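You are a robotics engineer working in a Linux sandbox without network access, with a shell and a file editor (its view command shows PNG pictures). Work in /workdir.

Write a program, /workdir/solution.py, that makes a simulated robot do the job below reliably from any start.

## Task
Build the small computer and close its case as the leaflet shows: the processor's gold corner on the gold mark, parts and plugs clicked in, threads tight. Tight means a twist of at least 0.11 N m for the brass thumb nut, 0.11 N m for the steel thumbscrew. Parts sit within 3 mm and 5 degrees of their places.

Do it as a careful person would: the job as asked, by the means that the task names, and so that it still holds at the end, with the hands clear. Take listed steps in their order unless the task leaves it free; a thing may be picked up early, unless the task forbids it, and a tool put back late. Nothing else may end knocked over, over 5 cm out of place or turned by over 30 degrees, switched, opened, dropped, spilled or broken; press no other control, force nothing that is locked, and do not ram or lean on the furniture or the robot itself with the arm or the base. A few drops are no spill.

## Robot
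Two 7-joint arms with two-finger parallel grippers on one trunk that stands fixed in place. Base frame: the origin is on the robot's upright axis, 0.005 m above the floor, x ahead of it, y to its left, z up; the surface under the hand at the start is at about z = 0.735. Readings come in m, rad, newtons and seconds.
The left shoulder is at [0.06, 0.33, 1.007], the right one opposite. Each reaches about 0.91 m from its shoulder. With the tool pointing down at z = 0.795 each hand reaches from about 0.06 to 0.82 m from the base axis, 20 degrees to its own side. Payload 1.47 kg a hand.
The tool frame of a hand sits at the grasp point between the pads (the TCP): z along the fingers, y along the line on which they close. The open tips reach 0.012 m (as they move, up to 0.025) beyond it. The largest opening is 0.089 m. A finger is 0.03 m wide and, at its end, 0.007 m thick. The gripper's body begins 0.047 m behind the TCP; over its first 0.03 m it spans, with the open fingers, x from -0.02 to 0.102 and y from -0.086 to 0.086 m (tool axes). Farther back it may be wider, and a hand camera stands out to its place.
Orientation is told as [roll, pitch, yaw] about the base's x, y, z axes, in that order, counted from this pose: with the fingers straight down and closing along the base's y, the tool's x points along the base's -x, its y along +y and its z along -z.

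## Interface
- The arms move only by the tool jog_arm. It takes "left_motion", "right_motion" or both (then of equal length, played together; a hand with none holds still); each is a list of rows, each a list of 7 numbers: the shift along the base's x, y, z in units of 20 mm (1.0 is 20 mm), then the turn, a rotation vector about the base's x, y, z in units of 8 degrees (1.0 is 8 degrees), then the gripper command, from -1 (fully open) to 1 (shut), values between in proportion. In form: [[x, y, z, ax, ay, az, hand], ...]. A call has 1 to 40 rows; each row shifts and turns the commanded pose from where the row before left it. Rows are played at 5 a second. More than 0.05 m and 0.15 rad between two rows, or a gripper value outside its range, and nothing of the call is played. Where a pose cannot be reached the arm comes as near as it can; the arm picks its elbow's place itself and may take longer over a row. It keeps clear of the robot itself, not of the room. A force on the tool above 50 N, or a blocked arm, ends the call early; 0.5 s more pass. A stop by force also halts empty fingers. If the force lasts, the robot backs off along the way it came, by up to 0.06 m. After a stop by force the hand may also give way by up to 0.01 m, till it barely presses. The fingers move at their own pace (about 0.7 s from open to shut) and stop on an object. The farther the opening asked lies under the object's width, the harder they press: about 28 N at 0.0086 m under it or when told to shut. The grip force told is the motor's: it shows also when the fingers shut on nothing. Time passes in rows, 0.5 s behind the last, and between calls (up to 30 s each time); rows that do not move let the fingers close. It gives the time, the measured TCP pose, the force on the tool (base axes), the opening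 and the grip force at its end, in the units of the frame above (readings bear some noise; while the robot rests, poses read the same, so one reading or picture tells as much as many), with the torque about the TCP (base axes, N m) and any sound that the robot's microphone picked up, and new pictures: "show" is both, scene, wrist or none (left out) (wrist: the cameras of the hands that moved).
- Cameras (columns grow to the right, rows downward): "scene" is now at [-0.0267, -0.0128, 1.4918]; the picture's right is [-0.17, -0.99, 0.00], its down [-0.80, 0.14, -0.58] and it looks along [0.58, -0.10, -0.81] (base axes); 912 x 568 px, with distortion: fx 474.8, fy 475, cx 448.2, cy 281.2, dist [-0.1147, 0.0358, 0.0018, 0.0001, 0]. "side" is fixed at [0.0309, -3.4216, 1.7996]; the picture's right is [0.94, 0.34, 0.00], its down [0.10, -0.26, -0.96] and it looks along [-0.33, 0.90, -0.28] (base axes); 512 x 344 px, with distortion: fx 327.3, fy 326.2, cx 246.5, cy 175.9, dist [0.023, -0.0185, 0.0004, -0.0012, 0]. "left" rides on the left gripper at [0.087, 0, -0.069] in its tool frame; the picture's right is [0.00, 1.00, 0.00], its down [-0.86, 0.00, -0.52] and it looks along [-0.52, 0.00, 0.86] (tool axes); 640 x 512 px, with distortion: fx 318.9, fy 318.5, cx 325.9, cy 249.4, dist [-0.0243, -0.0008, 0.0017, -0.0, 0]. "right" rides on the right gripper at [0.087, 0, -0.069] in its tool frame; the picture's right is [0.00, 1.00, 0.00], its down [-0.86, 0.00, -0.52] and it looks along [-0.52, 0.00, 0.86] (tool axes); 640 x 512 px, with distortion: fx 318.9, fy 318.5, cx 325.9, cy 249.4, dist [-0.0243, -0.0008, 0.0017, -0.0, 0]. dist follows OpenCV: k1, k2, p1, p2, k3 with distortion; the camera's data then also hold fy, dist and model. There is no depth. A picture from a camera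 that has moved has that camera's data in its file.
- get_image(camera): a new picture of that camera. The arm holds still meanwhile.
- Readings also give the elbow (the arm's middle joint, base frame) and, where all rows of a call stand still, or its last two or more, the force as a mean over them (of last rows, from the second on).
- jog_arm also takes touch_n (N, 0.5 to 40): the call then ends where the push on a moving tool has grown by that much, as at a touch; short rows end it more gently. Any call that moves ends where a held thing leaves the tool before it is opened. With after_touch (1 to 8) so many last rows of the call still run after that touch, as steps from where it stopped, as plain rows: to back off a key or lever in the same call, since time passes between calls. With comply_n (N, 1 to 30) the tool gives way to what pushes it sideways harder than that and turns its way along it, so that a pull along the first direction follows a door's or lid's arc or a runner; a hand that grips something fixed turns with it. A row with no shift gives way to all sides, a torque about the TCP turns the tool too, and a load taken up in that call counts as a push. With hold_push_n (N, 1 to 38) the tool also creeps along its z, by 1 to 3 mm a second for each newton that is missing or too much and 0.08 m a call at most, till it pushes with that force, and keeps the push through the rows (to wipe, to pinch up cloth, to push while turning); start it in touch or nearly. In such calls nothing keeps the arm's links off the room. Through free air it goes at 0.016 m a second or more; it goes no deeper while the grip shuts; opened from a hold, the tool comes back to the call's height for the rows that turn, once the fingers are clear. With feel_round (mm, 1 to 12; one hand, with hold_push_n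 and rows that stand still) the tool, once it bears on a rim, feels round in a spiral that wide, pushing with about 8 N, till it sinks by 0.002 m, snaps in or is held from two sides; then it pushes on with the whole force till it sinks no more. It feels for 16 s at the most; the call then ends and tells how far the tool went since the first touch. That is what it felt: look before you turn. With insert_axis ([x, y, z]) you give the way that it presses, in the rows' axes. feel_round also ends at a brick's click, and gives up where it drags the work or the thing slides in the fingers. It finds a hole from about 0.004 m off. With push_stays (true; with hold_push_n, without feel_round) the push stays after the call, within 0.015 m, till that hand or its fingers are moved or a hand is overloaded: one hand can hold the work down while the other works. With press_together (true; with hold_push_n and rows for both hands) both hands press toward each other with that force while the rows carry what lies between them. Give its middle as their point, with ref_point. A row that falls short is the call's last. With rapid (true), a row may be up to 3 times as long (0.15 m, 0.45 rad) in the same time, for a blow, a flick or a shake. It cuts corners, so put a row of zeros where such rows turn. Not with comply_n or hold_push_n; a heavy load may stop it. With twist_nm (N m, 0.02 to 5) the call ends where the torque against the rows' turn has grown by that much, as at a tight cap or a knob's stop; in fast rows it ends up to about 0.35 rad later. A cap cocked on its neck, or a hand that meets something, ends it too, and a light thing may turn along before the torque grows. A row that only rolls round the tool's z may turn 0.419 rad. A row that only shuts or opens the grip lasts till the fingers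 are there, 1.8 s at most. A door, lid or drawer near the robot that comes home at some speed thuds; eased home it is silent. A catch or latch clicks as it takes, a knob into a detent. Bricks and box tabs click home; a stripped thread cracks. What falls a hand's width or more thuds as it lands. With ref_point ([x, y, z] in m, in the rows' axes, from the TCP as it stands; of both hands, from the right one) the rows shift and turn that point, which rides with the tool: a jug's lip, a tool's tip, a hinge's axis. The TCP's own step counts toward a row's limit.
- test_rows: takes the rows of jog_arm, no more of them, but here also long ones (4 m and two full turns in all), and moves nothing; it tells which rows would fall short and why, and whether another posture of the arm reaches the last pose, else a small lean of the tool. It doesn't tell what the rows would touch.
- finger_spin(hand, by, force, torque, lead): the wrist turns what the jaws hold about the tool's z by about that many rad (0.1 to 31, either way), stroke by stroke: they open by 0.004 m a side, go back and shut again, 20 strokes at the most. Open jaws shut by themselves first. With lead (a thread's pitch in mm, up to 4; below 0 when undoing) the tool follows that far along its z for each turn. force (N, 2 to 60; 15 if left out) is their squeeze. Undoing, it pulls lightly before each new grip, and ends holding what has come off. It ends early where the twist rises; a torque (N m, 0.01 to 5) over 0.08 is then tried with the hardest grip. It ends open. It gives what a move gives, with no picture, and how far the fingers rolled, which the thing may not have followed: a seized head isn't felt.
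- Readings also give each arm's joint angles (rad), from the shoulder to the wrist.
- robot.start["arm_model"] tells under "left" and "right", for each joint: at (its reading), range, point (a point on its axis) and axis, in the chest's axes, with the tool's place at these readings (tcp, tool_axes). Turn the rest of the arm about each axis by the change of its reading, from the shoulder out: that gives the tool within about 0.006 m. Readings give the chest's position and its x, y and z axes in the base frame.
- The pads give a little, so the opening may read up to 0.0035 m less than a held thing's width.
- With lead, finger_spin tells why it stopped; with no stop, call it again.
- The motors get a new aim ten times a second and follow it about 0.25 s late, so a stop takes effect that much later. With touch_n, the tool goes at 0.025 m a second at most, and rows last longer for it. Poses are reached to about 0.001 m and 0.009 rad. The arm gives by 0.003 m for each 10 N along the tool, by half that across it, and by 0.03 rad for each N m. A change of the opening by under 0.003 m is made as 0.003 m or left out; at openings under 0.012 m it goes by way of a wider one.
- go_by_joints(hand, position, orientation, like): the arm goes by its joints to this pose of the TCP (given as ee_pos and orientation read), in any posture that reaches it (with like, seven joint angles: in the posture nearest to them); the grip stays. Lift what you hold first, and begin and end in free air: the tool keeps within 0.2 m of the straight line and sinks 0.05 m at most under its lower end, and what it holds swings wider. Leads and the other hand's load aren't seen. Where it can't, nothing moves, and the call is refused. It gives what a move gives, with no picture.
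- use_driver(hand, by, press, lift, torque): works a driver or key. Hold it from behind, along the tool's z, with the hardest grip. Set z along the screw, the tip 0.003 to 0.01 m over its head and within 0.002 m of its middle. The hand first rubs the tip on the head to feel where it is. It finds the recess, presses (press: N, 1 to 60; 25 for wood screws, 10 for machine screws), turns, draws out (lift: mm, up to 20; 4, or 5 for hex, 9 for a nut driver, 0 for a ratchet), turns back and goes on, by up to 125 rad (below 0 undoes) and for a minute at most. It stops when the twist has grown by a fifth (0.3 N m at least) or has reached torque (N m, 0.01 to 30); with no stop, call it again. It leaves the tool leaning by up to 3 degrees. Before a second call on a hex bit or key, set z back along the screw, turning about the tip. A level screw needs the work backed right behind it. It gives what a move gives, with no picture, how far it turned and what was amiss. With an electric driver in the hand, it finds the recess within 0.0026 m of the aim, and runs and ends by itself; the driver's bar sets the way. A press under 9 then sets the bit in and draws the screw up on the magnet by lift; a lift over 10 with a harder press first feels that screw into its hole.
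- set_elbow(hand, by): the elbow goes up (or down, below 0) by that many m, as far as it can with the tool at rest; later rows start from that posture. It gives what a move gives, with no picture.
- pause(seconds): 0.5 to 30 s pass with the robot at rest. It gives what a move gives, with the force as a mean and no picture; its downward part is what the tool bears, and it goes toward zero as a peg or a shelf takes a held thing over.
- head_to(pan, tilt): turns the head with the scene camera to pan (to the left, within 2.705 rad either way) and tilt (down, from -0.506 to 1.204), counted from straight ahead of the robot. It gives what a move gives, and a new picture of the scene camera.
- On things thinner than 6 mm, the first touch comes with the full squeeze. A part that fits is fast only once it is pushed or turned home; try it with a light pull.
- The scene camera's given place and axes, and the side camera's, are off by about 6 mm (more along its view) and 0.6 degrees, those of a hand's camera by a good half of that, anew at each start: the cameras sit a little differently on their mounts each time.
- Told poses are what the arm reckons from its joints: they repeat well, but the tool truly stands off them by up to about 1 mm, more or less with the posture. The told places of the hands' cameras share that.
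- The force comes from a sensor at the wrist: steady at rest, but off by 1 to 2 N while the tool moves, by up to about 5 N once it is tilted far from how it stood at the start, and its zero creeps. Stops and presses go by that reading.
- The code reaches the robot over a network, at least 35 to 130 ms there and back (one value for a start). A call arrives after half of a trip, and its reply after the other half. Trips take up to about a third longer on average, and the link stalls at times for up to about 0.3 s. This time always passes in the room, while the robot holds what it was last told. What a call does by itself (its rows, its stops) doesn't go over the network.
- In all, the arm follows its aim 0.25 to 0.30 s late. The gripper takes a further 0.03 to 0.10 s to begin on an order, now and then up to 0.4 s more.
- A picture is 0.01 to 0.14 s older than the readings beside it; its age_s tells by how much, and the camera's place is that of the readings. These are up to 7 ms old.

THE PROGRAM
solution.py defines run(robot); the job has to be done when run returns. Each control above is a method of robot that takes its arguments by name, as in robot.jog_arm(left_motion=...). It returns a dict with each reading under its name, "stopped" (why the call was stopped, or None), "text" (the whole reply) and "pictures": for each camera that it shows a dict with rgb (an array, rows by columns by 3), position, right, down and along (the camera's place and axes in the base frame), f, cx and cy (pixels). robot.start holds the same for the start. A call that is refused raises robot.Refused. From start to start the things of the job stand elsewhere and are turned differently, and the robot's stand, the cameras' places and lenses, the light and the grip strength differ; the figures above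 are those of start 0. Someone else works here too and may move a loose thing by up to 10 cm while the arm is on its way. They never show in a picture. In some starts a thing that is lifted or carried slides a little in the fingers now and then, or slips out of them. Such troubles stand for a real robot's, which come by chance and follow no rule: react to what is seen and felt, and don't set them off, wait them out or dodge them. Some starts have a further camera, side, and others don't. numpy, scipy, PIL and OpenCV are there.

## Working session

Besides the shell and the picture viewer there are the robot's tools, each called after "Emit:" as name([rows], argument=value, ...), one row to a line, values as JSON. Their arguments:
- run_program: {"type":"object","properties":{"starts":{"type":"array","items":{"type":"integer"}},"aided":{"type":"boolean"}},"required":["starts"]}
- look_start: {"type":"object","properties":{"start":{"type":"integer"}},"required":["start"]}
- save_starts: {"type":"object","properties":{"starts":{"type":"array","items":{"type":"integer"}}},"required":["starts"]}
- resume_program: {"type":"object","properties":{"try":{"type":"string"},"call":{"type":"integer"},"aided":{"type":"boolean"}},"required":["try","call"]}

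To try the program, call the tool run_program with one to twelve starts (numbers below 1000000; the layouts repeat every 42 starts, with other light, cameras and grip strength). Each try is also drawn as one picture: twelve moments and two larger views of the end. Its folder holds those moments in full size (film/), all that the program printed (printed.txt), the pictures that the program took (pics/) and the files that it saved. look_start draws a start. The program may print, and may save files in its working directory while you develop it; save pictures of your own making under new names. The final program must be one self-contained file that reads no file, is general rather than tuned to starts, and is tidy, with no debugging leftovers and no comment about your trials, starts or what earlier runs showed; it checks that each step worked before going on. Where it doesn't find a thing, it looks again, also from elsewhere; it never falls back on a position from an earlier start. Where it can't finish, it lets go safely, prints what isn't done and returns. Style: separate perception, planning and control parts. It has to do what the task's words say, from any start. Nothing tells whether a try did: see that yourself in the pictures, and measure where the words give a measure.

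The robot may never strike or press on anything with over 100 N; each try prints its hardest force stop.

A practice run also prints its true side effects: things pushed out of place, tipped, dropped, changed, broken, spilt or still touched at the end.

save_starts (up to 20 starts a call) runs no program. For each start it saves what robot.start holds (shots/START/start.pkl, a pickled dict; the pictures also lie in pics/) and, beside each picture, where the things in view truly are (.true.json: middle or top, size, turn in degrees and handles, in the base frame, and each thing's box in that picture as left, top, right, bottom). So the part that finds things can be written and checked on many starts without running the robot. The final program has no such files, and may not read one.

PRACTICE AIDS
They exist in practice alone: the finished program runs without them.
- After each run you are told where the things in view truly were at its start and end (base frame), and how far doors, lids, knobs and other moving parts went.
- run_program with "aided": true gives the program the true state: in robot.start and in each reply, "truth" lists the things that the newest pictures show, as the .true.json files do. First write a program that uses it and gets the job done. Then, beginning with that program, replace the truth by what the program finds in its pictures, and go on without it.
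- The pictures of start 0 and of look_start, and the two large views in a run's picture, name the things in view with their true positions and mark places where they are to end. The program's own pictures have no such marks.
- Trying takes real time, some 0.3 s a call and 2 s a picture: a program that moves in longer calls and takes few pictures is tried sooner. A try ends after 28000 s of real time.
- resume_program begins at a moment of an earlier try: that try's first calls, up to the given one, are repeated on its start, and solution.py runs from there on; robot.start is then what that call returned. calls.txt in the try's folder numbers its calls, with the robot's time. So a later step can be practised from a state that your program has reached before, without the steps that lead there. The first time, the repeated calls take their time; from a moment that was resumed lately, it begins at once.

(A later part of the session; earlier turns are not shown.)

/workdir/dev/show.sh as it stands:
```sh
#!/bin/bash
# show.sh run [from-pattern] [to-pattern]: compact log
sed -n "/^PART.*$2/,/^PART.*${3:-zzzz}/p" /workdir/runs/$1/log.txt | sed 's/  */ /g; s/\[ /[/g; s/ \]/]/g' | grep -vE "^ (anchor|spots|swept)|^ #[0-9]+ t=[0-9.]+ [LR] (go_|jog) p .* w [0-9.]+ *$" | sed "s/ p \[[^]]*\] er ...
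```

```bash
cd /workdir && W=170 dev/show.sh 012_start0 processor "sound card"
```

```text
PART processor cpu 38
 pick right 1 cost 0.04 open 56.2 [414.7 77.2 776.5 180. 0. -13.6]
 follow tray near 0.56 far 0.57 c 0.76 n 382 moved [0.23 -0.43 -0. -0.03 0.01 -0.01]
 follow processor near 0.48 far 0.50 c 0.71 n 252 moved [-1.05 0.24 -0.08 -0.01 -0.01 -0.14]
 #51 R jog {'touch_n': 6} F [-0.6 0.3 0.3] w 56.0 
 seat cost 0.02 open 56.2 [560.7 -7.2 782.4 180. 0.2 -13.7]
 follow processor near 0.55 far 0.55 c 0.84 n 384 moved [1.01 -0.24 -0.15 -0.03 -0.07 -0.06]
 over seat [1.07 0.88 11.09 -0.09 0.13 0.08]
 #62 R jog {'touch_n': 3} F [-0.4 0.3 0.3] w 37.6 TOUCH 
 down? [0.28 0.28 1.09 -0.09 0.13 0.08]
 follow processor near 0.64 far 0.65 c 0.83 n 357 moved [0.27 0.19 -0.22 0.08 -0.98 -0.13]
 RESULT processor [0.26 0.26 -0.22 0.31 -0.93 -0.13] False
PART cooler cpu 40
 pick left 0 cost 0.10 open 76.2 [462.9 260.3 779.5 180. 0. -12.]
 follow cooler near 0.63 far 0.63 c 0.75 n 344 moved [-0.98 0.22 0.01 0.03 -0.01 0.]
 #73 L jog {'touch_n': 6} F [-0.1 -0.2 0.2] w 76.0 
 seat cost 0.03 open 76.2 [560.5 -7. 806.5 180. -0.1 -13.7]
 follow cooler near 0.49 far 0.48 c 0.53 n 698 moved [0.15 0.62 -0.17 -0.51 -0.04 -0.2]
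 over seat [0.02 0.67 20.18 0.54 -0.15 0.15]
 #88 L jog {'touch_n': 3} F [-0.1 0. -1.7] w 58.0 TOUCH 
 down? [0.24 -0.18 -0.23 0.03 -0.15 0.15]
 follow cooler near 0.55 far 0.55 c 0.55 n 649 moved [0.38 0.44 0.01 -0. 0.42 -0.14]
 RESULT cooler [-0.12 -0.48 0.01 0.1 -0.41 -0.14] False
PART rear thumb nut cpu 43
 pick right 2 cost 3.50 open 26.2 [370.3 157.9 762.2 180. 7.3 62.7]
 follow rear thumb nut near 0.68 far 0.69 c 0.67 n 131 moved [-0.2 -0.29 -0.18 0.01 -0.01 0.31]
 #101 R jog {'touch_n': 6} F [-0.3 0.4 0.] w 26.0 
 follow rear thumb nut near 0.65 far 0.67 c 0.21 n 130 moved [-0.3 0.25 -0.75 -0.05 1.25 0.18]
 hand over 0 cost 3.49 + 0.65 [549.6 125.8 864.5 -179.8 45.7 -89.7] [549.4 174.6 882.3 152.9 38.3 50.5]
 follow rear thumb nut near 0.84 far 0.84 c 0.61 n 67 moved [0.41 0.32 -0.01 1.08 -0.03 0.03]
 #111 L jog {'touch_n': 6} F [-0.2 0.5 0.1] w 36.8 
 seat cost 0.73 open 36.2 [603.2 -17.6 828.5 180. 0.2 -13.7]
 follow rear thumb nut near 0.58 far 0.63 c 0.22 n 175 moved [0.69 0.16 -1.07 -0.46 2.74 0.]
 over seat [-2.67 -0.05 19.34 0.4 2.64 0.26]
 #126 L jog {'touch_n': 3} F [0.1 0.1 0.] w 17.9 TOUCH 
 down? [-0.27 0.06 12.17 -0.1 -0.11 0.19]
 #127 L jog {'hold_push_n': 7} F [-0.1 0.8 -2.2] w 17.9 
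 down? [0.48 -0.36 4.87 -0.16 -0.22 0.18]
 #131 L jog {'hold_push_n': 3} F [-1.6 2.8 3.6] w 17.9 
 started [0.6 -0.03 4.87 0.51 0.1 -91.82]
 centre by [0.38 -0.28 -1.03 -0.21 2.51 -0.]
 #135 L fin {'by': 31, 'lead': 0.7, 'torque': 0.16} F [-0.5 0.3 -0.3] w 26.4 {'fingers rolled': 17.453, 'strokes': 7}
 #136 L fin {'by': 31, 'lead': 0.7, 'torque': 0.16} F [0.1 0.4 0.1] w 26.4 {'fingers rolled': 18.85, 'strokes': 7}
 #137 L fin {'by': 31, 'lead': 0.7, 'torque': 0.16} F [0.1 0.4 0.3] w 26.4 the twist at the wrist rose to the torque asked for {'fingers rolled': 0.175, 'strokes': 2}
 follow rear thumb nut near 0.57 far 0.88 c 0.47 n 55 moved [-1.39 2.47 -4.78 -1.43 -2.41 0.]
 RESULT rear thumb nut [0.8 -1.72 -4.75 0.81 2.68 -0.] True
PART front thumb nut cpu 50
 pick left 7 cost 6.83 open 36.2 [715.1 161.7 764.8 180. -7.3 136.2]
 follow front thumb nut near 0.85 far 0.86 c 0.77 n 109 moved [0.61 0.8 -0.05 -0. -0. -0.09]
 #147 L jog {'touch_n': 6} F [-0.2 0.2 0.] w 36.4 
 follow front thumb nut near 0.73 far 0.83 c 0.61 n 119 moved [-2.61 0.81 3.15 -0.11 -2.21 1.26]
 hand over 2 cost 6.22 + 0.66 [553.5 168.4 873.7 134.5 -33.7 36.1] [546.3 125.1 853.5 134. 33. -146.9]
 follow front thumb nut near 0.69 far 0.36 c 0.51 n 121 moved [-0.08 -0.09 2.65 -0.68 -0.94 1.68]
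 #159 R jog {'touch_n': 6} F [-0.5 0.6 2.] w 26.0 
 follow front thumb nut near 0.56 far 0.51 c 0.21 n 88 moved [1.25 -0.6 0.89 0.12 1.75 -0.2]
 hand over 0 cost 3.48 + 0.56 [548.7 125.5 856.8 179.6 45.9 -90.5] [549.2 174.6 872.2 134.1 -0. -0.]
 #164 R go_ F [-0.3 1.1 1.5] w 0.0 stopped (right hand): the held thing left the tool {'heard': 'thud'}
FAILED front thumb nut the right arm was stopped on its way
PART clock cell cpu 57
 pick right 0 cost 0.05 open 21.4 [401.5 21.4 774.4 180. -0. -103.6]
 follow tray near 0.71 far 0.71 c 0.85 n 181 moved [-0.19 0.2 -0.28 -0.05 0.02 -0.01]
 follow clock cell near 0.88 far 0.88 c 0.78 n 29 moved [0.15 -0.07 0. 0. 0. 0.17]
 #172 R jog {'touch_n': 6} F [-0.3 -0.3 0.5] w 20.8 
 seat cost 0.03 open 21.4 [486.1 34.8 786.6 180. 0.1 -103.7]
 follow clock cell near 0.91 far 0.69 c 0.20 n 42 moved [0.05 0.5 -0.04 0.06 0.04 -0.01]
 over seat [-0.14 0.18 14.81 0.03 0.26 -0.1]
 #184 R jog {'touch_n': 3} F [-1.2 0.1 0.5] w 3.2 TOUCH 
 down? [0.89 0.13 5.11 0.15 -0.2 -0.1]
 #185 R jog {'hold_push_n': 7} F [-5.1 -2.5 7.] w 3.2 
 down? [0.79 -0.02 2.71 0.15 -0.31 -0.1]
 #188 R jog F [-2. -0.2 6.6] w 3.2 {'heard': 'snap'}
 clicked True 6.1 N, sank 2.7
 follow clock cell near 0.81 far 0.83 c 0.61 n 91 moved [-0.6 0.09 0.04 -0.04 -0.15 0.02]
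 RESULT clock cell [0.58 0.05 0.04 -0. 0.15 0.02] True
PART heat sink cpu 58
 pick left 0 cost 0.04 open 50.2 [612.4 466.7 766.9 180. 0. 45.6]
 follow heat sink near 0.69 far 0.69 c 0.55 n 606 moved [-0.45 -0.39 0.49 -0.03 -0. -0.14]
 #201 L jog {'touch_n': 6} F [0.1 0.6 0.3] w 49.7 
 seat cost 0.03 open 50.2 [522.9 80.1 783.5 180. -0. -13.7]
 follow heat sink near 0.58 far 0.62 c 0.49 n 1222 moved [0.85 0.51 -1.11 -1.59 0.07 -0.63]
 over seat [-0.99 1.05 11.98 1.61 -0.19 0.7]
 #215 L jog {'touch_n': 3} F [0.1 0.6 1.1] w 32.0 TOUCH 
 down? [-0.57 0.34 2.97 0.01 0.16 -0.22]
 #220 L jog F [-1. 1.8 13.6] w 32.0 {'heard': 'snap'}
 clicked True 13.6 N, sank 1.8
 follow heat sink near 0.59 far 0.63 c 0.47 n 1114 moved [0.77 -0.45 2.5 -0.58 -0.44 -0.51]
 RESULT heat sink [-0.95 0.34 2.5 0.46 0.57 -0.51] True
PART left memory module cpu 61
 pick left 1 cost 0.65 open 25.0 [737.6 348.9 782.5 180. 0. -22.7]
 follow card holder near 0.33 far 0.40 c 0.32 n 730 moved [-1.02 -0.57 1.05 0.27 -0.11 -0.08]
 follow left memory module near 0.65 far 0.65 c 0.52 n 130 moved [0.48 2.19 -0.05 -0. -0. 0.09]
 #236 L jog {'touch_n': 6} F [0. 0.6 0.3] w 24.8 
 seat cost 0.69 open 15.2 [548.1 -57.8 793.4 180. 0. -13.7]
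REFUSED right go_by_joints [0.21 -0.56 0.09 2.67 0.62 0.48 0.38] {'hand': array('right', dtype='<U5'), 'position': array([0.4 , -0.22, 0.91]), 'orientation': array([-1.02
 follow left memory module near 0.70 far 0.71 c 0.44 n 337 moved [-1.44 0.47 0.94 0.12 0.2 0.06]
 over seat [-0.19 -0.2 23.96 0.06 0.04 -0.14]
 #249 L jog {'touch_n': 3} F [-0.3 0.8 0.7] w 6.4 TOUCH 
 down? [0.04 0.03 15.26 0.06 -0.08 -0.02]
 #250 L jog {'hold_push_n': 7} F [-3.4 3.2 6.7] w 6.4 
 down? [0.15 -0.17 14.55 0.17 -0.13 -0.02]
 #251 L jog {'hold_push_n': 7, 'feel_round': 3} F [0.9 0. 1.] w 6.4 it sank and bears again, or is held from two sides {'the left tool went since the first touch': [0.0, 
 down? [0.12 -0.08 8.26 -0.86 -0.25 -0.13]
 #252 L jog {'hold_push_n': 7, 'feel_round': 3} F [-0.5 0.8 1.2] w 6.8 it sank and bears again, or is held from two sides {'the left tool went since the first touch': [-0
 down? [0.05 0.35 8.64 -0.92 -1.51 -0.2]
FAILED left memory module it did not go into its seat
PART right memory module cpu 63
 pick left 1 cost 0.06 open 25.0 [751.3 383.2 783.9 -179.7 0. -22.7]
 follow card holder near 0.44 far 0.44 c 0.40 n 529 moved [-0.25 -1.11 -0.04 0.03 -0.09 0.13]
 follow right memory module near 0.65 far 0.66 c 0.60 n 128 moved [0.98 3.2 -0.1 -0.01 -0.01 -0.05]
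 #263 L jog {'touch_n': 6} F [0.2 0.5 0.4] w 24.8 
 seat cost 0.09 open 25.0 [542.3 -81.2 794. 180. 0.1 -13.7]
 follow right memory module near 0.72 far 0.72 c 0.43 n 330 moved [-1.12 0.64 1.2 0.45 0.01 0.19]
 over seat [-0.24 -0.41 24.75 0.38 -0.04 -0.12]
 #274 L jog {'touch_n': 3} F [-0.3 0.1 0.2] w 6.4 TOUCH 
 down? [-0.02 -0.05 17.25 -0.14 -0.04 -0.12]
 #275 L jog {'hold_push_n': 7} F [-3.7 3.1 7.1] w 6.4 
 down? [0.31 -0.11 15.85 -0.02 -0.15 -0.18]
 #276 L jog {'hold_push_n': 7, 'feel_round': 3} F [-0.3 0.8 1.1] w 6.4 it sank and bears again, or is held from two sides {'the left tool went since the first touch': [-0
 down? [0.26 0.27 8.65 -0.82 -0.67 0.11]
 #277 L jog {'hold_push_n': 7, 'feel_round': 3} F [0.3 0.1 0.3] w 6.4 it sank and bears again, or is held from two sides {'the left tool went since the first touch': [-0.
 down? [0.16 0.19 7.35 -0.65 -0.62 0.11]
FAILED right memory module it did not go into its seat
PART sound card cpu 64
```

```bash
cd /workdir && cat src/a_geometry.py | sed -n 20,101p; grep -E "search|find_case|calib|swept" runs/012_start3/log.txt | cut -c1-220
```

```text
# ======================================================================================

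def unit(v):
    return v / np.maximum(np.linalg.norm(v, axis=-1, keepdims=True), 1e-12)


def wrap(angle):
    return (angle + np.pi) % (2 * np.pi) - np.pi


def pose(rotation=None, position=(0, 0, 0)):
    T = np.eye(4)
    if rotation is not None:
        T[:3, :3] = rotation
    T[:3, 3] = position
    return T


def shift(x=0.0, y=0.0, z=0.0):
    return pose(position=(x, y, z))


def shift_mm(x=0.0, y=0.0, z=0.0):
    return shift(x * MM, y * MM, z * MM)


def turn(rotvec):
    return pose(cv2.Rodrigues(np.asarray(rotvec, float))[0])


def inverse(T):
    return pose(T[:3, :3].T, -T[:3, :3].T @ T[:3, 3])


def apply(T, points):
    """Points moved by a pose, or by each of an array of poses."""
    return np.asarray(points) @ np.swapaxes(T[..., :3, :3], -1, -2) + (T[:3, 3] if T.ndim == 2 else T[:, None, :3, 3])


def rotvec_of(T):
    return Rotation.from_matrix(T[:3, :3]).as_rotvec()


def yaw_of(T):
    return np.arctan2(T[1, 0], T[0, 0])


def flat_pose(x, y, z, yaw):
    return shift(x, y, z) @ turn(Z * yaw)


def halfway(A, B):
    return pose((A @ turn(rotvec_of(inverse(A) @ B) / 2))[:3, :3], (A[:3, 3] + B[:3, 3]) / 2)


def gap(A, B):
    """Distance and angle between two poses."""
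    return np.linalg.norm(A[:3, 3] - B[:3, 3]), np.linalg.norm(rotvec_of(inverse(A) @ B))


def axis_rotations(axis, angles):
    """One rotation matrix about the axis for each angle."""
    K = np.cross(np.eye(3), axis)
    angles = np.asarray(angles)[..., None, None]
    return np.eye(3) + np.sin(angles) * K + (1 - np.cos(angles)) * (K @ K)


def angle_about(axis, a, b):
    """The angle about the axis that turns a toward b."""
    return np.arctan2(np.cross(a, b) @ axis, np.sum(a * b, -1) - (a @ axis) * (b @ axis))


def facing(along, toward, position=(0, 0, 0)):
    """The pose whose z is `along` and whose x leans to `toward`."""
    z = unit(np.asarray(along, float))
    y = unit(np.cross(z, toward))
    return pose(np.array([np.cross(y, z), y, z]).T, position)


def bearing(azimuth, tilt=90):
    """The direction that leans from straight up toward an azimuth, both in degrees."""
    return (turn(Z * azimuth * DEG) @ turn(Y * tilt * DEG))[:3, 2]
find_case 0.66 1499 [495.6  35.1 749.   -0.2  -0.2   5.9]
calibrate 18 [0.7  0.62 0.6  0.64 0.68 0.65 0.66 0.58 0.6  0.63 0.69 0.68 0.64 0.7  0.68 0.66 0.65 0.67] [1601, 1969, 1919, 1819, 1828, 1632, 1867, 1784, 1778, 1757, 517, 686, 945, 1208, 491, 630, 895, 1187] rms 1.14 [-7
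calibrate 18 [0.71 0.62 0.6  0.64 0.68 0.72 0.71 0.63 0.69 0.71 0.69 0.68 0.65 0.7  0.76 0.73 0.71 0.75] [1554, 1954, 1908, 1803, 1832, 1700, 1941, 1865, 1930, 1866, 517, 686, 874, 1205, 582, 688, 935, 1285] rms 1.12 [-0
  swept [([459, -449], 0.47), ([458, -448], 0.36), ([541, -452], 0.19)]
search hood (0.76 s0.77 c0.69 n3704 [ 460. -450.]) (0.72 s0.73 c0.68 n2196 [ 460. -450.]) (0.07 s0.07 c0.69 n4951 [ 460. -450.])
  swept [([778, 317], 0.54)]
search leaflet (0.47 s0.55 c0.56 n377 [779. 316.])
  swept [([343, 6], 0.11)]
search tray (0.06 s0.06 c0.67 n1010 [348.   7.])
  swept [([401, 482], 0.22)]
search disk holder (0.42 s0.55 c0.47 n1439 [400. 481.])
  swept [([571, 451], 0.22)]
search card holder (0.39 s0.54 c0.41 n1026 [572. 451.])
  swept [([459, -449], 0.53), ([458, -448], 0.44), ([561, -452], 0.18)]
search hood (0.82 s0.83 c0.68 n4780 [ 460. -450.]) (0.82 s0.83 c0.68 n4780 [ 460. -450.]) (0.08 s0.08 c0.65 n6501 [ 460. -450.])
  swept [([778, 317], 0.64)]
search leaflet (0.58 s0.64 c0.60 n396 [779. 317.])
  swept [([343, 6], 0.11)]
search tray (0.06 s0.06 c0.67 n1010 [348.   7.])
  swept [([401, 482], 0.2)]
search disk holder (0.48 s0.52 c0.62 n1468 [400. 481.])
  swept [([571, 451], 0.19)]
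search card holder (0.36 s0.49 c0.43 n1088 [572. 451.])
```

```bash
cd /workdir && cat dev/views.py dev/fits.py dev/lab.py && cat src/d_vision.py src/e_detect.py
```

```text
# views.py run n1 n2 ... [cols=] [w=]: saved views, upright
exec(open('/workdir/dev/lab.py').read())
o=dict(cols=3,w=420); o.update({a.split('=')[0]:int(a.split('=')[1]) for a in sys.argv if '=' in a}); ims=[]
for a in sys.argv[1:]:
    if 'start' in a: run=a
    elif '=' not in a:
        for f in sorted(glob.glob(f'runs/{run}/v_{int(a):03d}_*' if a.isdigit() else f'runs/{run}/v_*{a}*')):
            v=load_view(f); im=upright(v,cv2.resize(gam(v.rgb[:,:,::-1]),None,fx=o['w']/640,fy=o['w']/640,interpolation=cv2.INTER_AREA)); cv2.putText(im,v.name[:9],(3,14),0,.5,(0,255,255)); ims.append(im)
mont(ims,o['cols'],1)
# usage: fits.py run n1 n2 ... [size=..] [cols=..] ; overlays of noted fits
exec(open('/workdir/dev/lab.py').read())
def load_fit(run,n):
    d=pickle.load(open(sorted(glob.glob(f'/workdir/runs/{run}/f_{int(n):03d}_*.pkl'))[0],'rb')); S=Scene(parts_in_order())
    for t,T in zip(S.things,d['things']): t.T=T
    p=[p for p in S.things if p.name==d['part']][0]; V=[]
    for k,T in d['views']:
        v=load_view(glob.glob(f'/workdir/runs/{run}/v_{k:03d}_*.pkl')[0]); v.told=T; V.append(v)
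    return S,p,V,d
if __name__=='__main__' and sys.argv[0].endswith('fits.py'):
    o=dict(size=300,cols=4,pad=25,dots=1); o.update({a.split('=')[0]:int(a.split('=')[1]) for a in sys.argv if '=' in a}); ims=[]
    for a in sys.argv[1:]:
        if 'start' in a: run=a
        elif '=' not in a:
          for n in ([a] if a.isdigit() else sorted({int(os.path.basename(f).split('_')[1]) for f in glob.glob(f'/workdir/runs/{run}/f_*{a}*.pkl')})):
            S,p,V,d=load_fit(run,n)
            for v in V:
                px=v.project(p.bounds.at(d['T']).corners()); lo=np.maximum(px.min(0)-o['pad'],0).astype(int); hi=np.minimum(px.max(0)+o['pad'],(640,512)).astype(int)
                ims.append(overlay(v,p.shape.at(d['T']),S.scenery(p),crop=(*lo,*hi),size=o['size'],dots=o['dots']))
    mont(ims,o['cols'],1)
import glob,os,sys,pickle,time
os.makedirs('/tmp/t',exist_ok=True); os.chdir('/tmp/t')
for _f in sorted(glob.glob('/workdir/src/*.py'))+['/workdir/dev/devlog.py']: exec(compile(open(_f).read(),_f,'exec'))
os.chdir('/workdir'); sys.path.insert(0,'/workdir/dev')
from tools import mont
np.set_printoptions(precision=2,suppress=True,linewidth=200,legacy='1.25')
log=print
def load_view(f,mounts=None):
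    d=pickle.load(open(f,'rb')); v=View.__new__(View); v.__dict__.update(d); v.blinds=Shape(*d['blinds']); v.mount=np.eye(4) if mounts is None else mounts[v.side]; v.name=os.path.basename(f)[2:-4]; v.n=int(v.name.split('_')[0]); return v
def load_run(run,mounts=None,pat='*'):
    return sorted((load_view(f,mounts) for f in glob.glob(f'/workdir/runs/{run}/v_{pat}.pkl')),key=lambda v:v.n)
def gam(im,g=0.7): return (255*(im/255.)**g).astype(np.uint8)
def upright(v,im):
    d=v.T[2,:2] if v.T[2,2]>-0.95 else v.T[0,:2]
    if abs(d[1])>abs(d[0]): return np.ascontiguousarray(im if d[1]<0 else im[::-1,::-1])
    return np.ascontiguousarray(np.rot90(im,1 if d[0]>0 else -1))
def onz(v,uv,z):
    n=cv2.undistortPoints(np.array(uv,float).reshape(-1,1,2),v.K,v.dist).reshape(-1,2); r=np.c_[n,np.ones(len(n))]@v.T[:3,:3].T
    return v.eye+r*((z-v.eye[2])/r[:,2])[:,None]
def overlay(v,S,scenery,scale=3,g=0.7,crop=None,pad=8,size=None,dots=True):
    e=Edges(v,S,scenery,2.5)
    if not len(e.points): crop=crop or (0,0,640,512)
    x0,y0,x1,y1=crop or (*np.maximum(e.pixels.min(0)-pad,0).astype(int),*(e.pixels.max(0)+pad).astype(int))
    if size: scale=size/max(x1-x0,y1-y0)
    im=cv2.resize(gam(v.rgb[y0:y1,x0:x1,::-1],g),None,fx=scale,fy=scale,interpolation=cv2.INTER_CUBIC)
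    if len(e.points) and dots:
        pl,st=peaks(e.response(3)); ok=(st*(abs(pl)<0.8)).max(1)>0.4
        for q,o in zip((e.pixels-(x0,y0)+.5)*scale-.5,ok): cv2.circle(im,tuple((q*8).astype(int)),7 if scale>1.5 else 3,(255,255,0) if o else (255,0,255),-1,cv2.LINE_8,3)
    return upright(v,im)
# ======================================================================================
# Perception: pictures, and fitting shapes to the edges in them
# ======================================================================================

LUMA = np.array([0.3, 0.5, 0.2], np.float32)


class View:
    """A picture of a hand's camera. `mount` is that camera's calibrated error, shared by its views."""

    def __init__(self, picture, mount, blinds):
        self.rgb = np.ascontiguousarray(picture["rgb"], np.uint8)
        axes = np.array([picture["right"], picture["down"], picture["along"]]).T
        self.told = pose(Rotation.from_matrix(axes).as_matrix(), picture["position"])
        self.K = np.array([[picture["f"], 0, picture["cx"]], [0, picture.get("fy", picture["f"]), picture["cy"]], [0, 0, 1]])
        self.dist = np.array(picture.get("dist", np.zeros(5)), float)
        self.mount, self.blinds = mount, blinds

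    @classmethod
    def imagined(cls, T):
        """A blank view from a camera pose, for telling what would be in sight."""
        blank = dict(zip(("right", "down", "along", "position"), T[:3].T), rgb=np.zeros((512, 640, 3), np.uint8), f=320, cx=320, cy=256)
        return cls(blank, np.eye(4), FLOOR[:0])

    @property
    def T(self):
        return self.told @ self.mount

    @property
    def eye(self):
        return self.T[:3, 3]

    def correct(self, change):
        self.told, self.blinds = change @ self.told, self.blinds.at(change)

    def project(self, points):
        local = apply(inverse(self.T), points)
        x, y = np.moveaxis(np.clip(local[..., :2] / np.maximum(local[..., 2:], 1e-4), -1.6, 1.6), -1, 0)
        k1, k2, p1, p2 = self.dist[:4]
        r2 = x * x + y * y
        bulge = 1 + k1 * r2 + k2 * r2 * r2
        return np.stack([self.K[0, 0] * (x * bulge + 2 * p1 * x * y + p2 * (r2 + 2 * x * x)) + self.K[0, 2],
                         self.K[1, 1] * (y * bulge + p1 * (r2 + 2 * y * y) + 2 * p2 * x * y) + self.K[1, 2]], -1)

    def shows(self, pixels, border=3):
        return np.all((pixels >= border) & (pixels < np.array(self.rgb.shape[1::-1]) - 1 - border), -1)

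    def sample(self, pixels):
        """Colours at a two-dimensional array of pixels."""
        low, high = np.maximum(pixels.min((0, 1)) - 3, 0).astype(int), (pixels.max((0, 1)) + 4).astype(int)
        smooth = cv2.GaussianBlur(self.rgb[low[1]:high[1], low[0]:high[0]].astype(np.float32), (0, 0), 0.6)
        return cv2.remap(smooth, (pixels - low).astype(np.float32), None, cv2.INTER_LINEAR, borderMode=cv2.BORDER_REPLICATE)


class Edges:
    """The edges of a placed shape that one view shows, with the change of colour expected across each."""
    STEP = 0.5

    def __init__(self, view, shape, scenery, spacing):
        eye, focal = view.eye, view.K[0, 0]
        points, tangents, owners = shape.outline(eye, spacing / focal)
        keep = view.shows(view.project(points)) & (np.abs(np.sum(unit(points - eye) * tangents, 1)) < 0.95)
        points, tangents, owners = points[keep], tangents[keep], owners[keep]
        depth = np.linalg.norm(points - eye, axis=1)
        rays = unit(points - eye)
        across = unit(np.cross(rays, tangents))
        world = Shape.join([shape, scenery, view.blinds])
        distance, index, normal = (a.reshape(2, len(points), *a.shape[1:]) for a in
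                                   world.cast(eye, np.concatenate([rays + s * across / focal for s in (-0.2, 0.2)])))
        colour = world.colour[index] * (0.62 + 0.38 * normal[..., 2:])
        contrast = 2 * (colour[1] - colour[0]) / (colour.sum(0) + 40) * (index.min(0) >= 0)[:, None]
        keep = ((distance.min(0) > depth * (1 - 3 / focal)) & (index == owners).any(0)
                & ((np.abs(contrast).max(1) > 0.15) | (np.sum(normal[0] * normal[1], 1) < 0.5)))
        self.view, self.points, self.owners, self.contrast = view, points[keep], owners[keep], contrast[keep]
        self.inward = np.diff((index[:, keep] < len(shape)).astype(int), axis=0)[0]
        self.pixels = view.project(self.points)
        self.along = unit(view.project(self.points + tangents[keep] * 1e-4) - self.pixels)
        self.normal = self.along[:, ::-1] * (1, -1)
        gain = np.sum((view.project(self.points + across[keep] * 1e-4) - self.pixels) * self.normal, 1) / 1e-4
        self.normal *= np.sign(gain)[:, None]
        self.pull = across[keep] * np.abs(gain)[:, None]
        self.weight = np.clip(np.abs(self.contrast).max(1) / 0.6, 0.35, 1)

    def jacobian(self, T):
        """Pixels that each edge moves across itself for a shift and turn of the shape in its own frame."""
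        pull = self.pull @ T[:3, :3]
        return np.c_[pull, np.cross(apply(inverse(T), self.points), pull)]

    def response(self, reach):
        """How much the picture looks like each edge at offsets of up to `reach` pixels across it."""
        count = int(reach / self.STEP) + 1
        if not len(self.points):
            return np.zeros((0, 2 * count - 1), np.float32)
        line = self.pixels[:, None] + self.normal[:, None] * (np.arange(-count, count + 1) * self.STEP)[:, None]
        profile = self.view.sample(np.concatenate([line + s * self.along[:, None] for s in (-1, 0, 1)], 1))
        profile = profile.reshape(len(line), 3, -1, 3).mean(1)
        slope = (profile[:, 2:] - profile[:, :-2]) / (profile.mean(1, keepdims=True) + 20)
        light, expected = slope @ LUMA, self.contrast @ LUMA
        light = np.where(np.abs(expected)[:, None] > 0.55, np.maximum(light * np.sign(expected)[:, None], 0), 0.7 * np.abs(light))
        tint = self.contrast - self.contrast.mean(1, keepdims=True)
        tint /= np.maximum(np.linalg.norm(tint, axis=1, keepdims=True), 0.25)
        return np.maximum(light + np.einsum("nsc,nc->ns", slope, tint), 0).astype(np.float32)


def twisted(T, twist):
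    return T @ pose(turn(twist[3:])[:3, :3], twist[:3])


def twist_between(A, B):
    D = inverse(A) @ B
    return np.r_[D[:3, 3], rotvec_of(D)]


def freedom(T, shifts, turns, frame=None):
    """How far a pose may be off (mm along, degrees about a frame's axes), as twists in its own frame."""
    local = inverse(T) @ (shift(*T[:3, 3]) if frame is None else frame)
    axes, origin = local[:3, :3].T, local[:3, 3]
    twists = np.block([[axes, np.zeros((3, 3))], [np.cross(origin, axes), axes]])
    sizes = np.r_[np.broadcast_to(shifts, 3) * MM, np.broadcast_to(turns, 3) * DEG]
    return (twists * sizes[:, None])[sizes > 0]


def peaks(response):
    """Offsets (pixels) and strengths (0 to 1) of the local maxima in rows of edge responses."""
    before, here, after = response[:, :-2], response[:, 1:-1], response[:, 2:]
    is_peak = (here > before) & (here >= after)
    nudge = np.clip((after - before) / (2 * np.maximum(2 * here - before - after, 1e-6)), -0.5, 0.5)
    offsets = (np.arange(here.shape[1]) - here.shape[1] // 2 + nudge) * Edges.STEP
    return offsets, is_peak * here ** 2 / (here ** 2 + 0.05 ** 2)


@dataclass
class Fit:
    """A fitted pose; support is the share of the expected edges that the pictures show in place."""
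    T: np.ndarray
    support: float = 0.0
    count: int = 0
    covariance: np.ndarray = None
    colour: float = 0.0

    @property
    def merit(self):
        return self.support * (0.3 + self.colour) * min(1, self.count / 80)


def search_edges(edges, T, free, tries):
    """The offsets (in units of the freedom, up to two) at which the edges best meet the pictures."""
    J = np.concatenate([e.jacobian(T) for e in edges]) @ free.T
    weight = np.concatenate([e.weight for e in edges])
    sway = np.sqrt(np.mean(J ** 2, 0))
    reach = float(np.clip(2.2 * np.linalg.norm(J, axis=1).max(), 4, 45))
    response = np.concatenate([e.response(reach) for e in edges])
    thin = slice(None, None, 1 + len(J) // 400)
    J, weight, response = J[thin].astype(np.float32), weight[thin].astype(np.float32), response[thin]
    response = response / (response + 0.08)
    response -= 0.6 * ndimage.uniform_filter1d(response, 17, axis=1)
    rows, random = np.arange(len(J)) * response.shape[1], np.random.default_rng(0)
    offsets = np.vstack([np.zeros(len(free)), random.uniform(-2, 2, (2500, len(free)))])
    mesh = (np.prod(np.maximum(4 * sway, 1)) / len(offsets)) ** (1 / max(1, np.sum(4 * sway > 1)))
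    for blur in (max(mesh, 1), max(mesh / 2, 0.7), max(mesh / 4, 0.4)):
        table = ndimage.maximum_filter1d(response, 1 + 2 * int(blur), axis=1).ravel()
        cells = np.clip(offsets.astype(np.float32) @ J.T / Edges.STEP + response.shape[1] / 2, 0, response.shape[1] - 1)
        ranked, best = offsets[np.argsort(-(table[cells.astype(np.int32) + rows] @ weight))[:200]], []
        while len(ranked) and len(best) < 6:
            best.append(ranked[0])
            ranked = ranked[np.linalg.norm((ranked - ranked[0]) * sway, axis=1) > max(1.2, blur)]
        scatter = random.normal(size=(150 * len(best), len(free))) * np.minimum(0.7 * blur / (sway + 1e-6), 0.7)
        offsets = np.vstack([best, np.clip(np.repeat(best, 150, 0) + scatter, -2.3, 2.3)])
    return best[:tries]


def settle_edges(edges, T, free, offset, reach):
    """Robust least squares from an offset: the step to take, the support and the step's covariance."""
    J = np.concatenate([e.jacobian(T) for e in edges]) @ free.T
    weight = np.concatenate([e.weight for e in edges])
    places, strength = peaks(np.concatenate([e.response(reach) for e in edges]))
    step, rows = np.zeros(len(free)), np.arange(len(J))
    for width in np.geomspace(reach / 2.5, 0.6, 6):
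        pull = strength / (1 + ((places - (J @ step)[:, None]) / width) ** 2) ** 2
        nearest = pull.argmax(1)
        weighted = J.T * (pull[rows, nearest] * weight) * 2
        information = weighted @ J + np.eye(len(free))
        step = np.linalg.solve(information, weighted @ places[rows, nearest] - offset)
    met = strength * np.exp(-((places - (J @ step)[:, None]) / 0.9) ** 4)
    return step, met.max(1) @ weight / weight.sum(), np.linalg.inv(information)


def fit_shape(shape, guess, free, views, scenery, spacing=4.0, tries=1):
    """The pose near a guess, within the given freedom, at which the shape's edges meet the pictures."""
    def edges_at(offset):
        T = twisted(guess, offset @ free)
        edges = [Edges(view, shape.at(T), scenery, spacing) for view in views]
        return T, edges, sum(len(e.points) for e in edges)

    best = Fit(guess)
    T, edges, count = edges_at(np.zeros(len(free)))
    if count < 10:
        return best
    for offset in search_edges(edges, T, free, tries) if tries else [np.zeros(len(free))]:
        for reach in (5, 3):
            T, edges, count = edges_at(offset)
            if count < 10:
                break
            step, support, covariance = settle_edges(edges, T, free, offset, reach)
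            offset = offset + step
        else:
            if support > best.support:
                best = Fit(twisted(guess, offset @ free), support, count, free.T @ covariance @ free)
    return best
def likeness(rgb, colour):
    """How well pixels agree with a colour (0 to 1), allowing for shade and a colour cast."""
    apart = np.log((np.asarray(rgb, np.float32) + 15) / (np.asarray(colour, np.float32) + 15))
    shade = apart @ LUMA
    leeway = (0.04 + 0.4 * np.var(np.log(np.add(colour, 15)), -1)).astype(np.float32)
    return np.exp(-((apart * apart) @ LUMA - shade * shade) / leeway - ((shade + 0.15) / 0.75) ** 2)


def kinship(rgb, shape):
    """How much more pixels look like a shape than like the bench."""
    return np.max([likeness(rgb, colour) for colour in np.unique(shape.colour[shape.hard], axis=0)], 0) - likeness(rgb, BENCH_BLUE)


def colour_agreement(placed, views, scenery):
    """How well the pictures show a placed shape's colours where it should be in sight."""
    random = np.random.default_rng(0)
    volume = np.prod(placed.half + MM, 1)
    solids = random.choice(len(placed), 80, p=volume / volume.sum())
    points = placed.centre[solids] + np.einsum("nij,nj->ni", placed.R[solids], placed.half[solids] * random.uniform(-0.8, 0.8, (80, 3)))
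    agreement = [np.zeros(1)]
    for view in views:
        index, pixels = Shape.join([placed, scenery, view.blinds]).cast(view.eye, unit(points - view.eye))[1], view.project(points)
        seen = view.shows(pixels) & (index >= 0) & (index < len(placed))
        if seen.any():
            agreement.append(likeness(view.sample(pixels[None, seen])[0], placed.colour[index[seen]]))
    return np.concatenate(agreement).mean()


def clearest_views(views, placed, scenery, count=4):
    """The views that show the most of a placed shape."""
    corners = placed.bounds().corners()
    points = 0.6 * corners + 0.4 * corners.mean(0)

    def worth(view):
        depth = np.linalg.norm(points - view.eye, axis=1)
        free = Shape.join([scenery, view.blinds]).cast(view.eye, unit(points - view.eye))[0] > depth - 0.01
        return np.mean(free * view.shows(view.project(points)) / depth)

    ranked = sorted(((worth(view), i) for i, view in enumerate(views)), reverse=True)
    return [views[i] for value, i in ranked[:count] if value > 0]


def colour_spots(shape, radius, grid, views, hiding, count):
    """The points of an even, level grid at which a round patch of a shape's colours stands out most from the bench."""
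    total, weight = np.zeros((2, *grid.shape[:2]))
    for view in views:
        clear = np.ones(view.rgb.shape[:2], np.uint8)
        for corners in Shape.join([view.blinds, hiding]).corners().reshape(-1, 8, 3):
            if np.mean(apply(inverse(view.T), corners)[:, 2]) > 0.012:
                cv2.fillConvexPoly(clear, cv2.convexHull(view.project(corners).astype(np.int32)), 0)
        pixels = view.project(grid).astype(np.float32)
        seen = cv2.remap(cv2.erode(clear, np.ones((3, 3))), pixels, None, cv2.INTER_NEAREST) > 0
        rgb, steep = cv2.remap(view.rgb, pixels, None, cv2.INTER_LINEAR)[seen], unit(view.eye - grid[seen])[:, 2] ** 8
        total[seen] += steep * kinship(rgb, shape)
        weight[seen] += steep
    cells = radius / np.linalg.norm(grid[0, 1] - grid[0, 0])
    value, seen = total / (weight + 1e-6), (weight > 1e-4).astype(float)
    around = ndimage.uniform_filter(value, int(6 * cells)) / (ndimage.uniform_filter(seen, int(6 * cells)) + 1e-6)
    score = ndimage.gaussian_filter((value - around) * seen, 0.6 * cells, mode="constant")
    is_peak = (score == ndimage.maximum_filter(score, int(3 * cells))) & (score > 0.05)
    log("  spots", [((p[:2] * 1e3).astype(int).tolist(), round(s, 2)) for s, p in sorted(zip(score[is_peak], grid[is_peak]), key=lambda a: -a[0])[:count]])  #DEV
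    return grid[is_peak][np.argsort(-score[is_peak])[:count]]


def edge_field(rgb, shape, blur):
    """For each pixel: the doubled direction across the edge there, and the way toward a shape's colours."""
    logs = np.log(rgb.astype(np.float32) + 15)
    dx, dy = (cv2.Sobel(logs, cv2.CV_32F, *order, scale=1 / 8) for order in ((1, 0), (0, 1)))
    xx, yy, xy = (cv2.GaussianBlur(product @ LUMA, (0, 0), 0.6) for product in (dx * dx, dy * dy, dx * dy))
    energy = xx + yy + 0.06 ** 2
    directions = np.dstack([(xx - yy) / energy, 2 * xy / energy, *np.gradient(4 * kinship(rgb, shape))[::-1]]).astype(np.float32)
    return cv2.GaussianBlur(directions, (0, 0), blur) - cv2.GaussianBlur(directions, (0, 0), 4 * blur)


def sweep(shape, guess, reach, leeway, views, scenery):
    """The best score and pose among all level shifts (up to reach) and turns (up to leeway degrees) of a shape."""
    placed = shape.at(guess)
    middle, radius = placed.bounds().centre[0], np.linalg.norm(placed.bounds().half[0, :2])
    chosen = clearest_views(views, placed, scenery, 4 if radius > 0.1 else 2)
    pixel = min((np.linalg.norm(view.eye - middle) / view.K[0, 0] for view in chosen), default=MM)
    step = max(1.5 * pixel, reach / 25, min(radius / 15, 0.003))
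    ticks = np.linspace(-reach, reach, 1 + 2 * int(np.ceil(reach / step)))
    offsets, placed = np.array([(x, y, 0) for x in ticks for y in ticks]), placed[placed.radius > radius / 25]
    fields, best = [], (0.0, guess)
    for view in chosen:
        around = np.maximum(view.project(middle + Shape.CORNERS * (placed.bounds().radius[0] + reach + 5 * step)), 0).astype(int)
        window = np.s_[around[:, 1].min():around[:, 1].max() + 9, around[:, 0].min():around[:, 0].max() + 9]
        fields.append(np.zeros((*view.rgb.shape[:2], 4), np.float32))
        fields[-1][window] = edge_field(view.rgb[window], shape, 0.4 * step / pixel)
    for heading in np.arange(15 - leeway, leeway, 30) * DEG:
        turned = shift(*middle) @ turn(Z * heading) @ shift(*-middle)
        edges = [Edges(view, placed.at(turned), scenery, 2 + 0.15 * radius / pixel) for view in chosen]
        edges = [(e, field) for e, field in zip(edges, fields) if len(e.points)]
        count = int(np.ceil(30 * DEG * radius / step / 1.2))
        for angle in ((np.arange(count) + 0.5) / count - 0.5) * 30 * DEG:
            further, score = shift(*middle) @ turn(Z * angle) @ shift(*-middle), np.zeros(len(offsets))
            for e, field in edges:
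                pixels = e.view.project(offsets[:, None] + apply(further, e.points)).astype(np.float32)
                across = np.arctan2(e.normal[:, 1], e.normal[:, 0]) - angle
                expected = np.c_[e.weight * np.cos(2 * across), e.weight * np.sin(2 * across),
                                 e.inward * np.cos(across), e.inward * np.sin(across)].astype(np.float32)
                score += cv2.remap(field, pixels, None, cv2.INTER_LINEAR).reshape(len(offsets), -1) @ expected.ravel()
            score /= 20 + sum(e.weight.sum() for e, _ in edges)
            if score.max() > best[0]:
                best = score.max(), shift(*offsets[score.argmax()]) @ further @ turned @ guess
    return sweep(shape, best[1], 0.025, 15, views, scenery) if reach > 0.08 else best
```

```bash
cd /workdir && python3 dev/views.py 012_start3 survey
```

```text
(no output)
```

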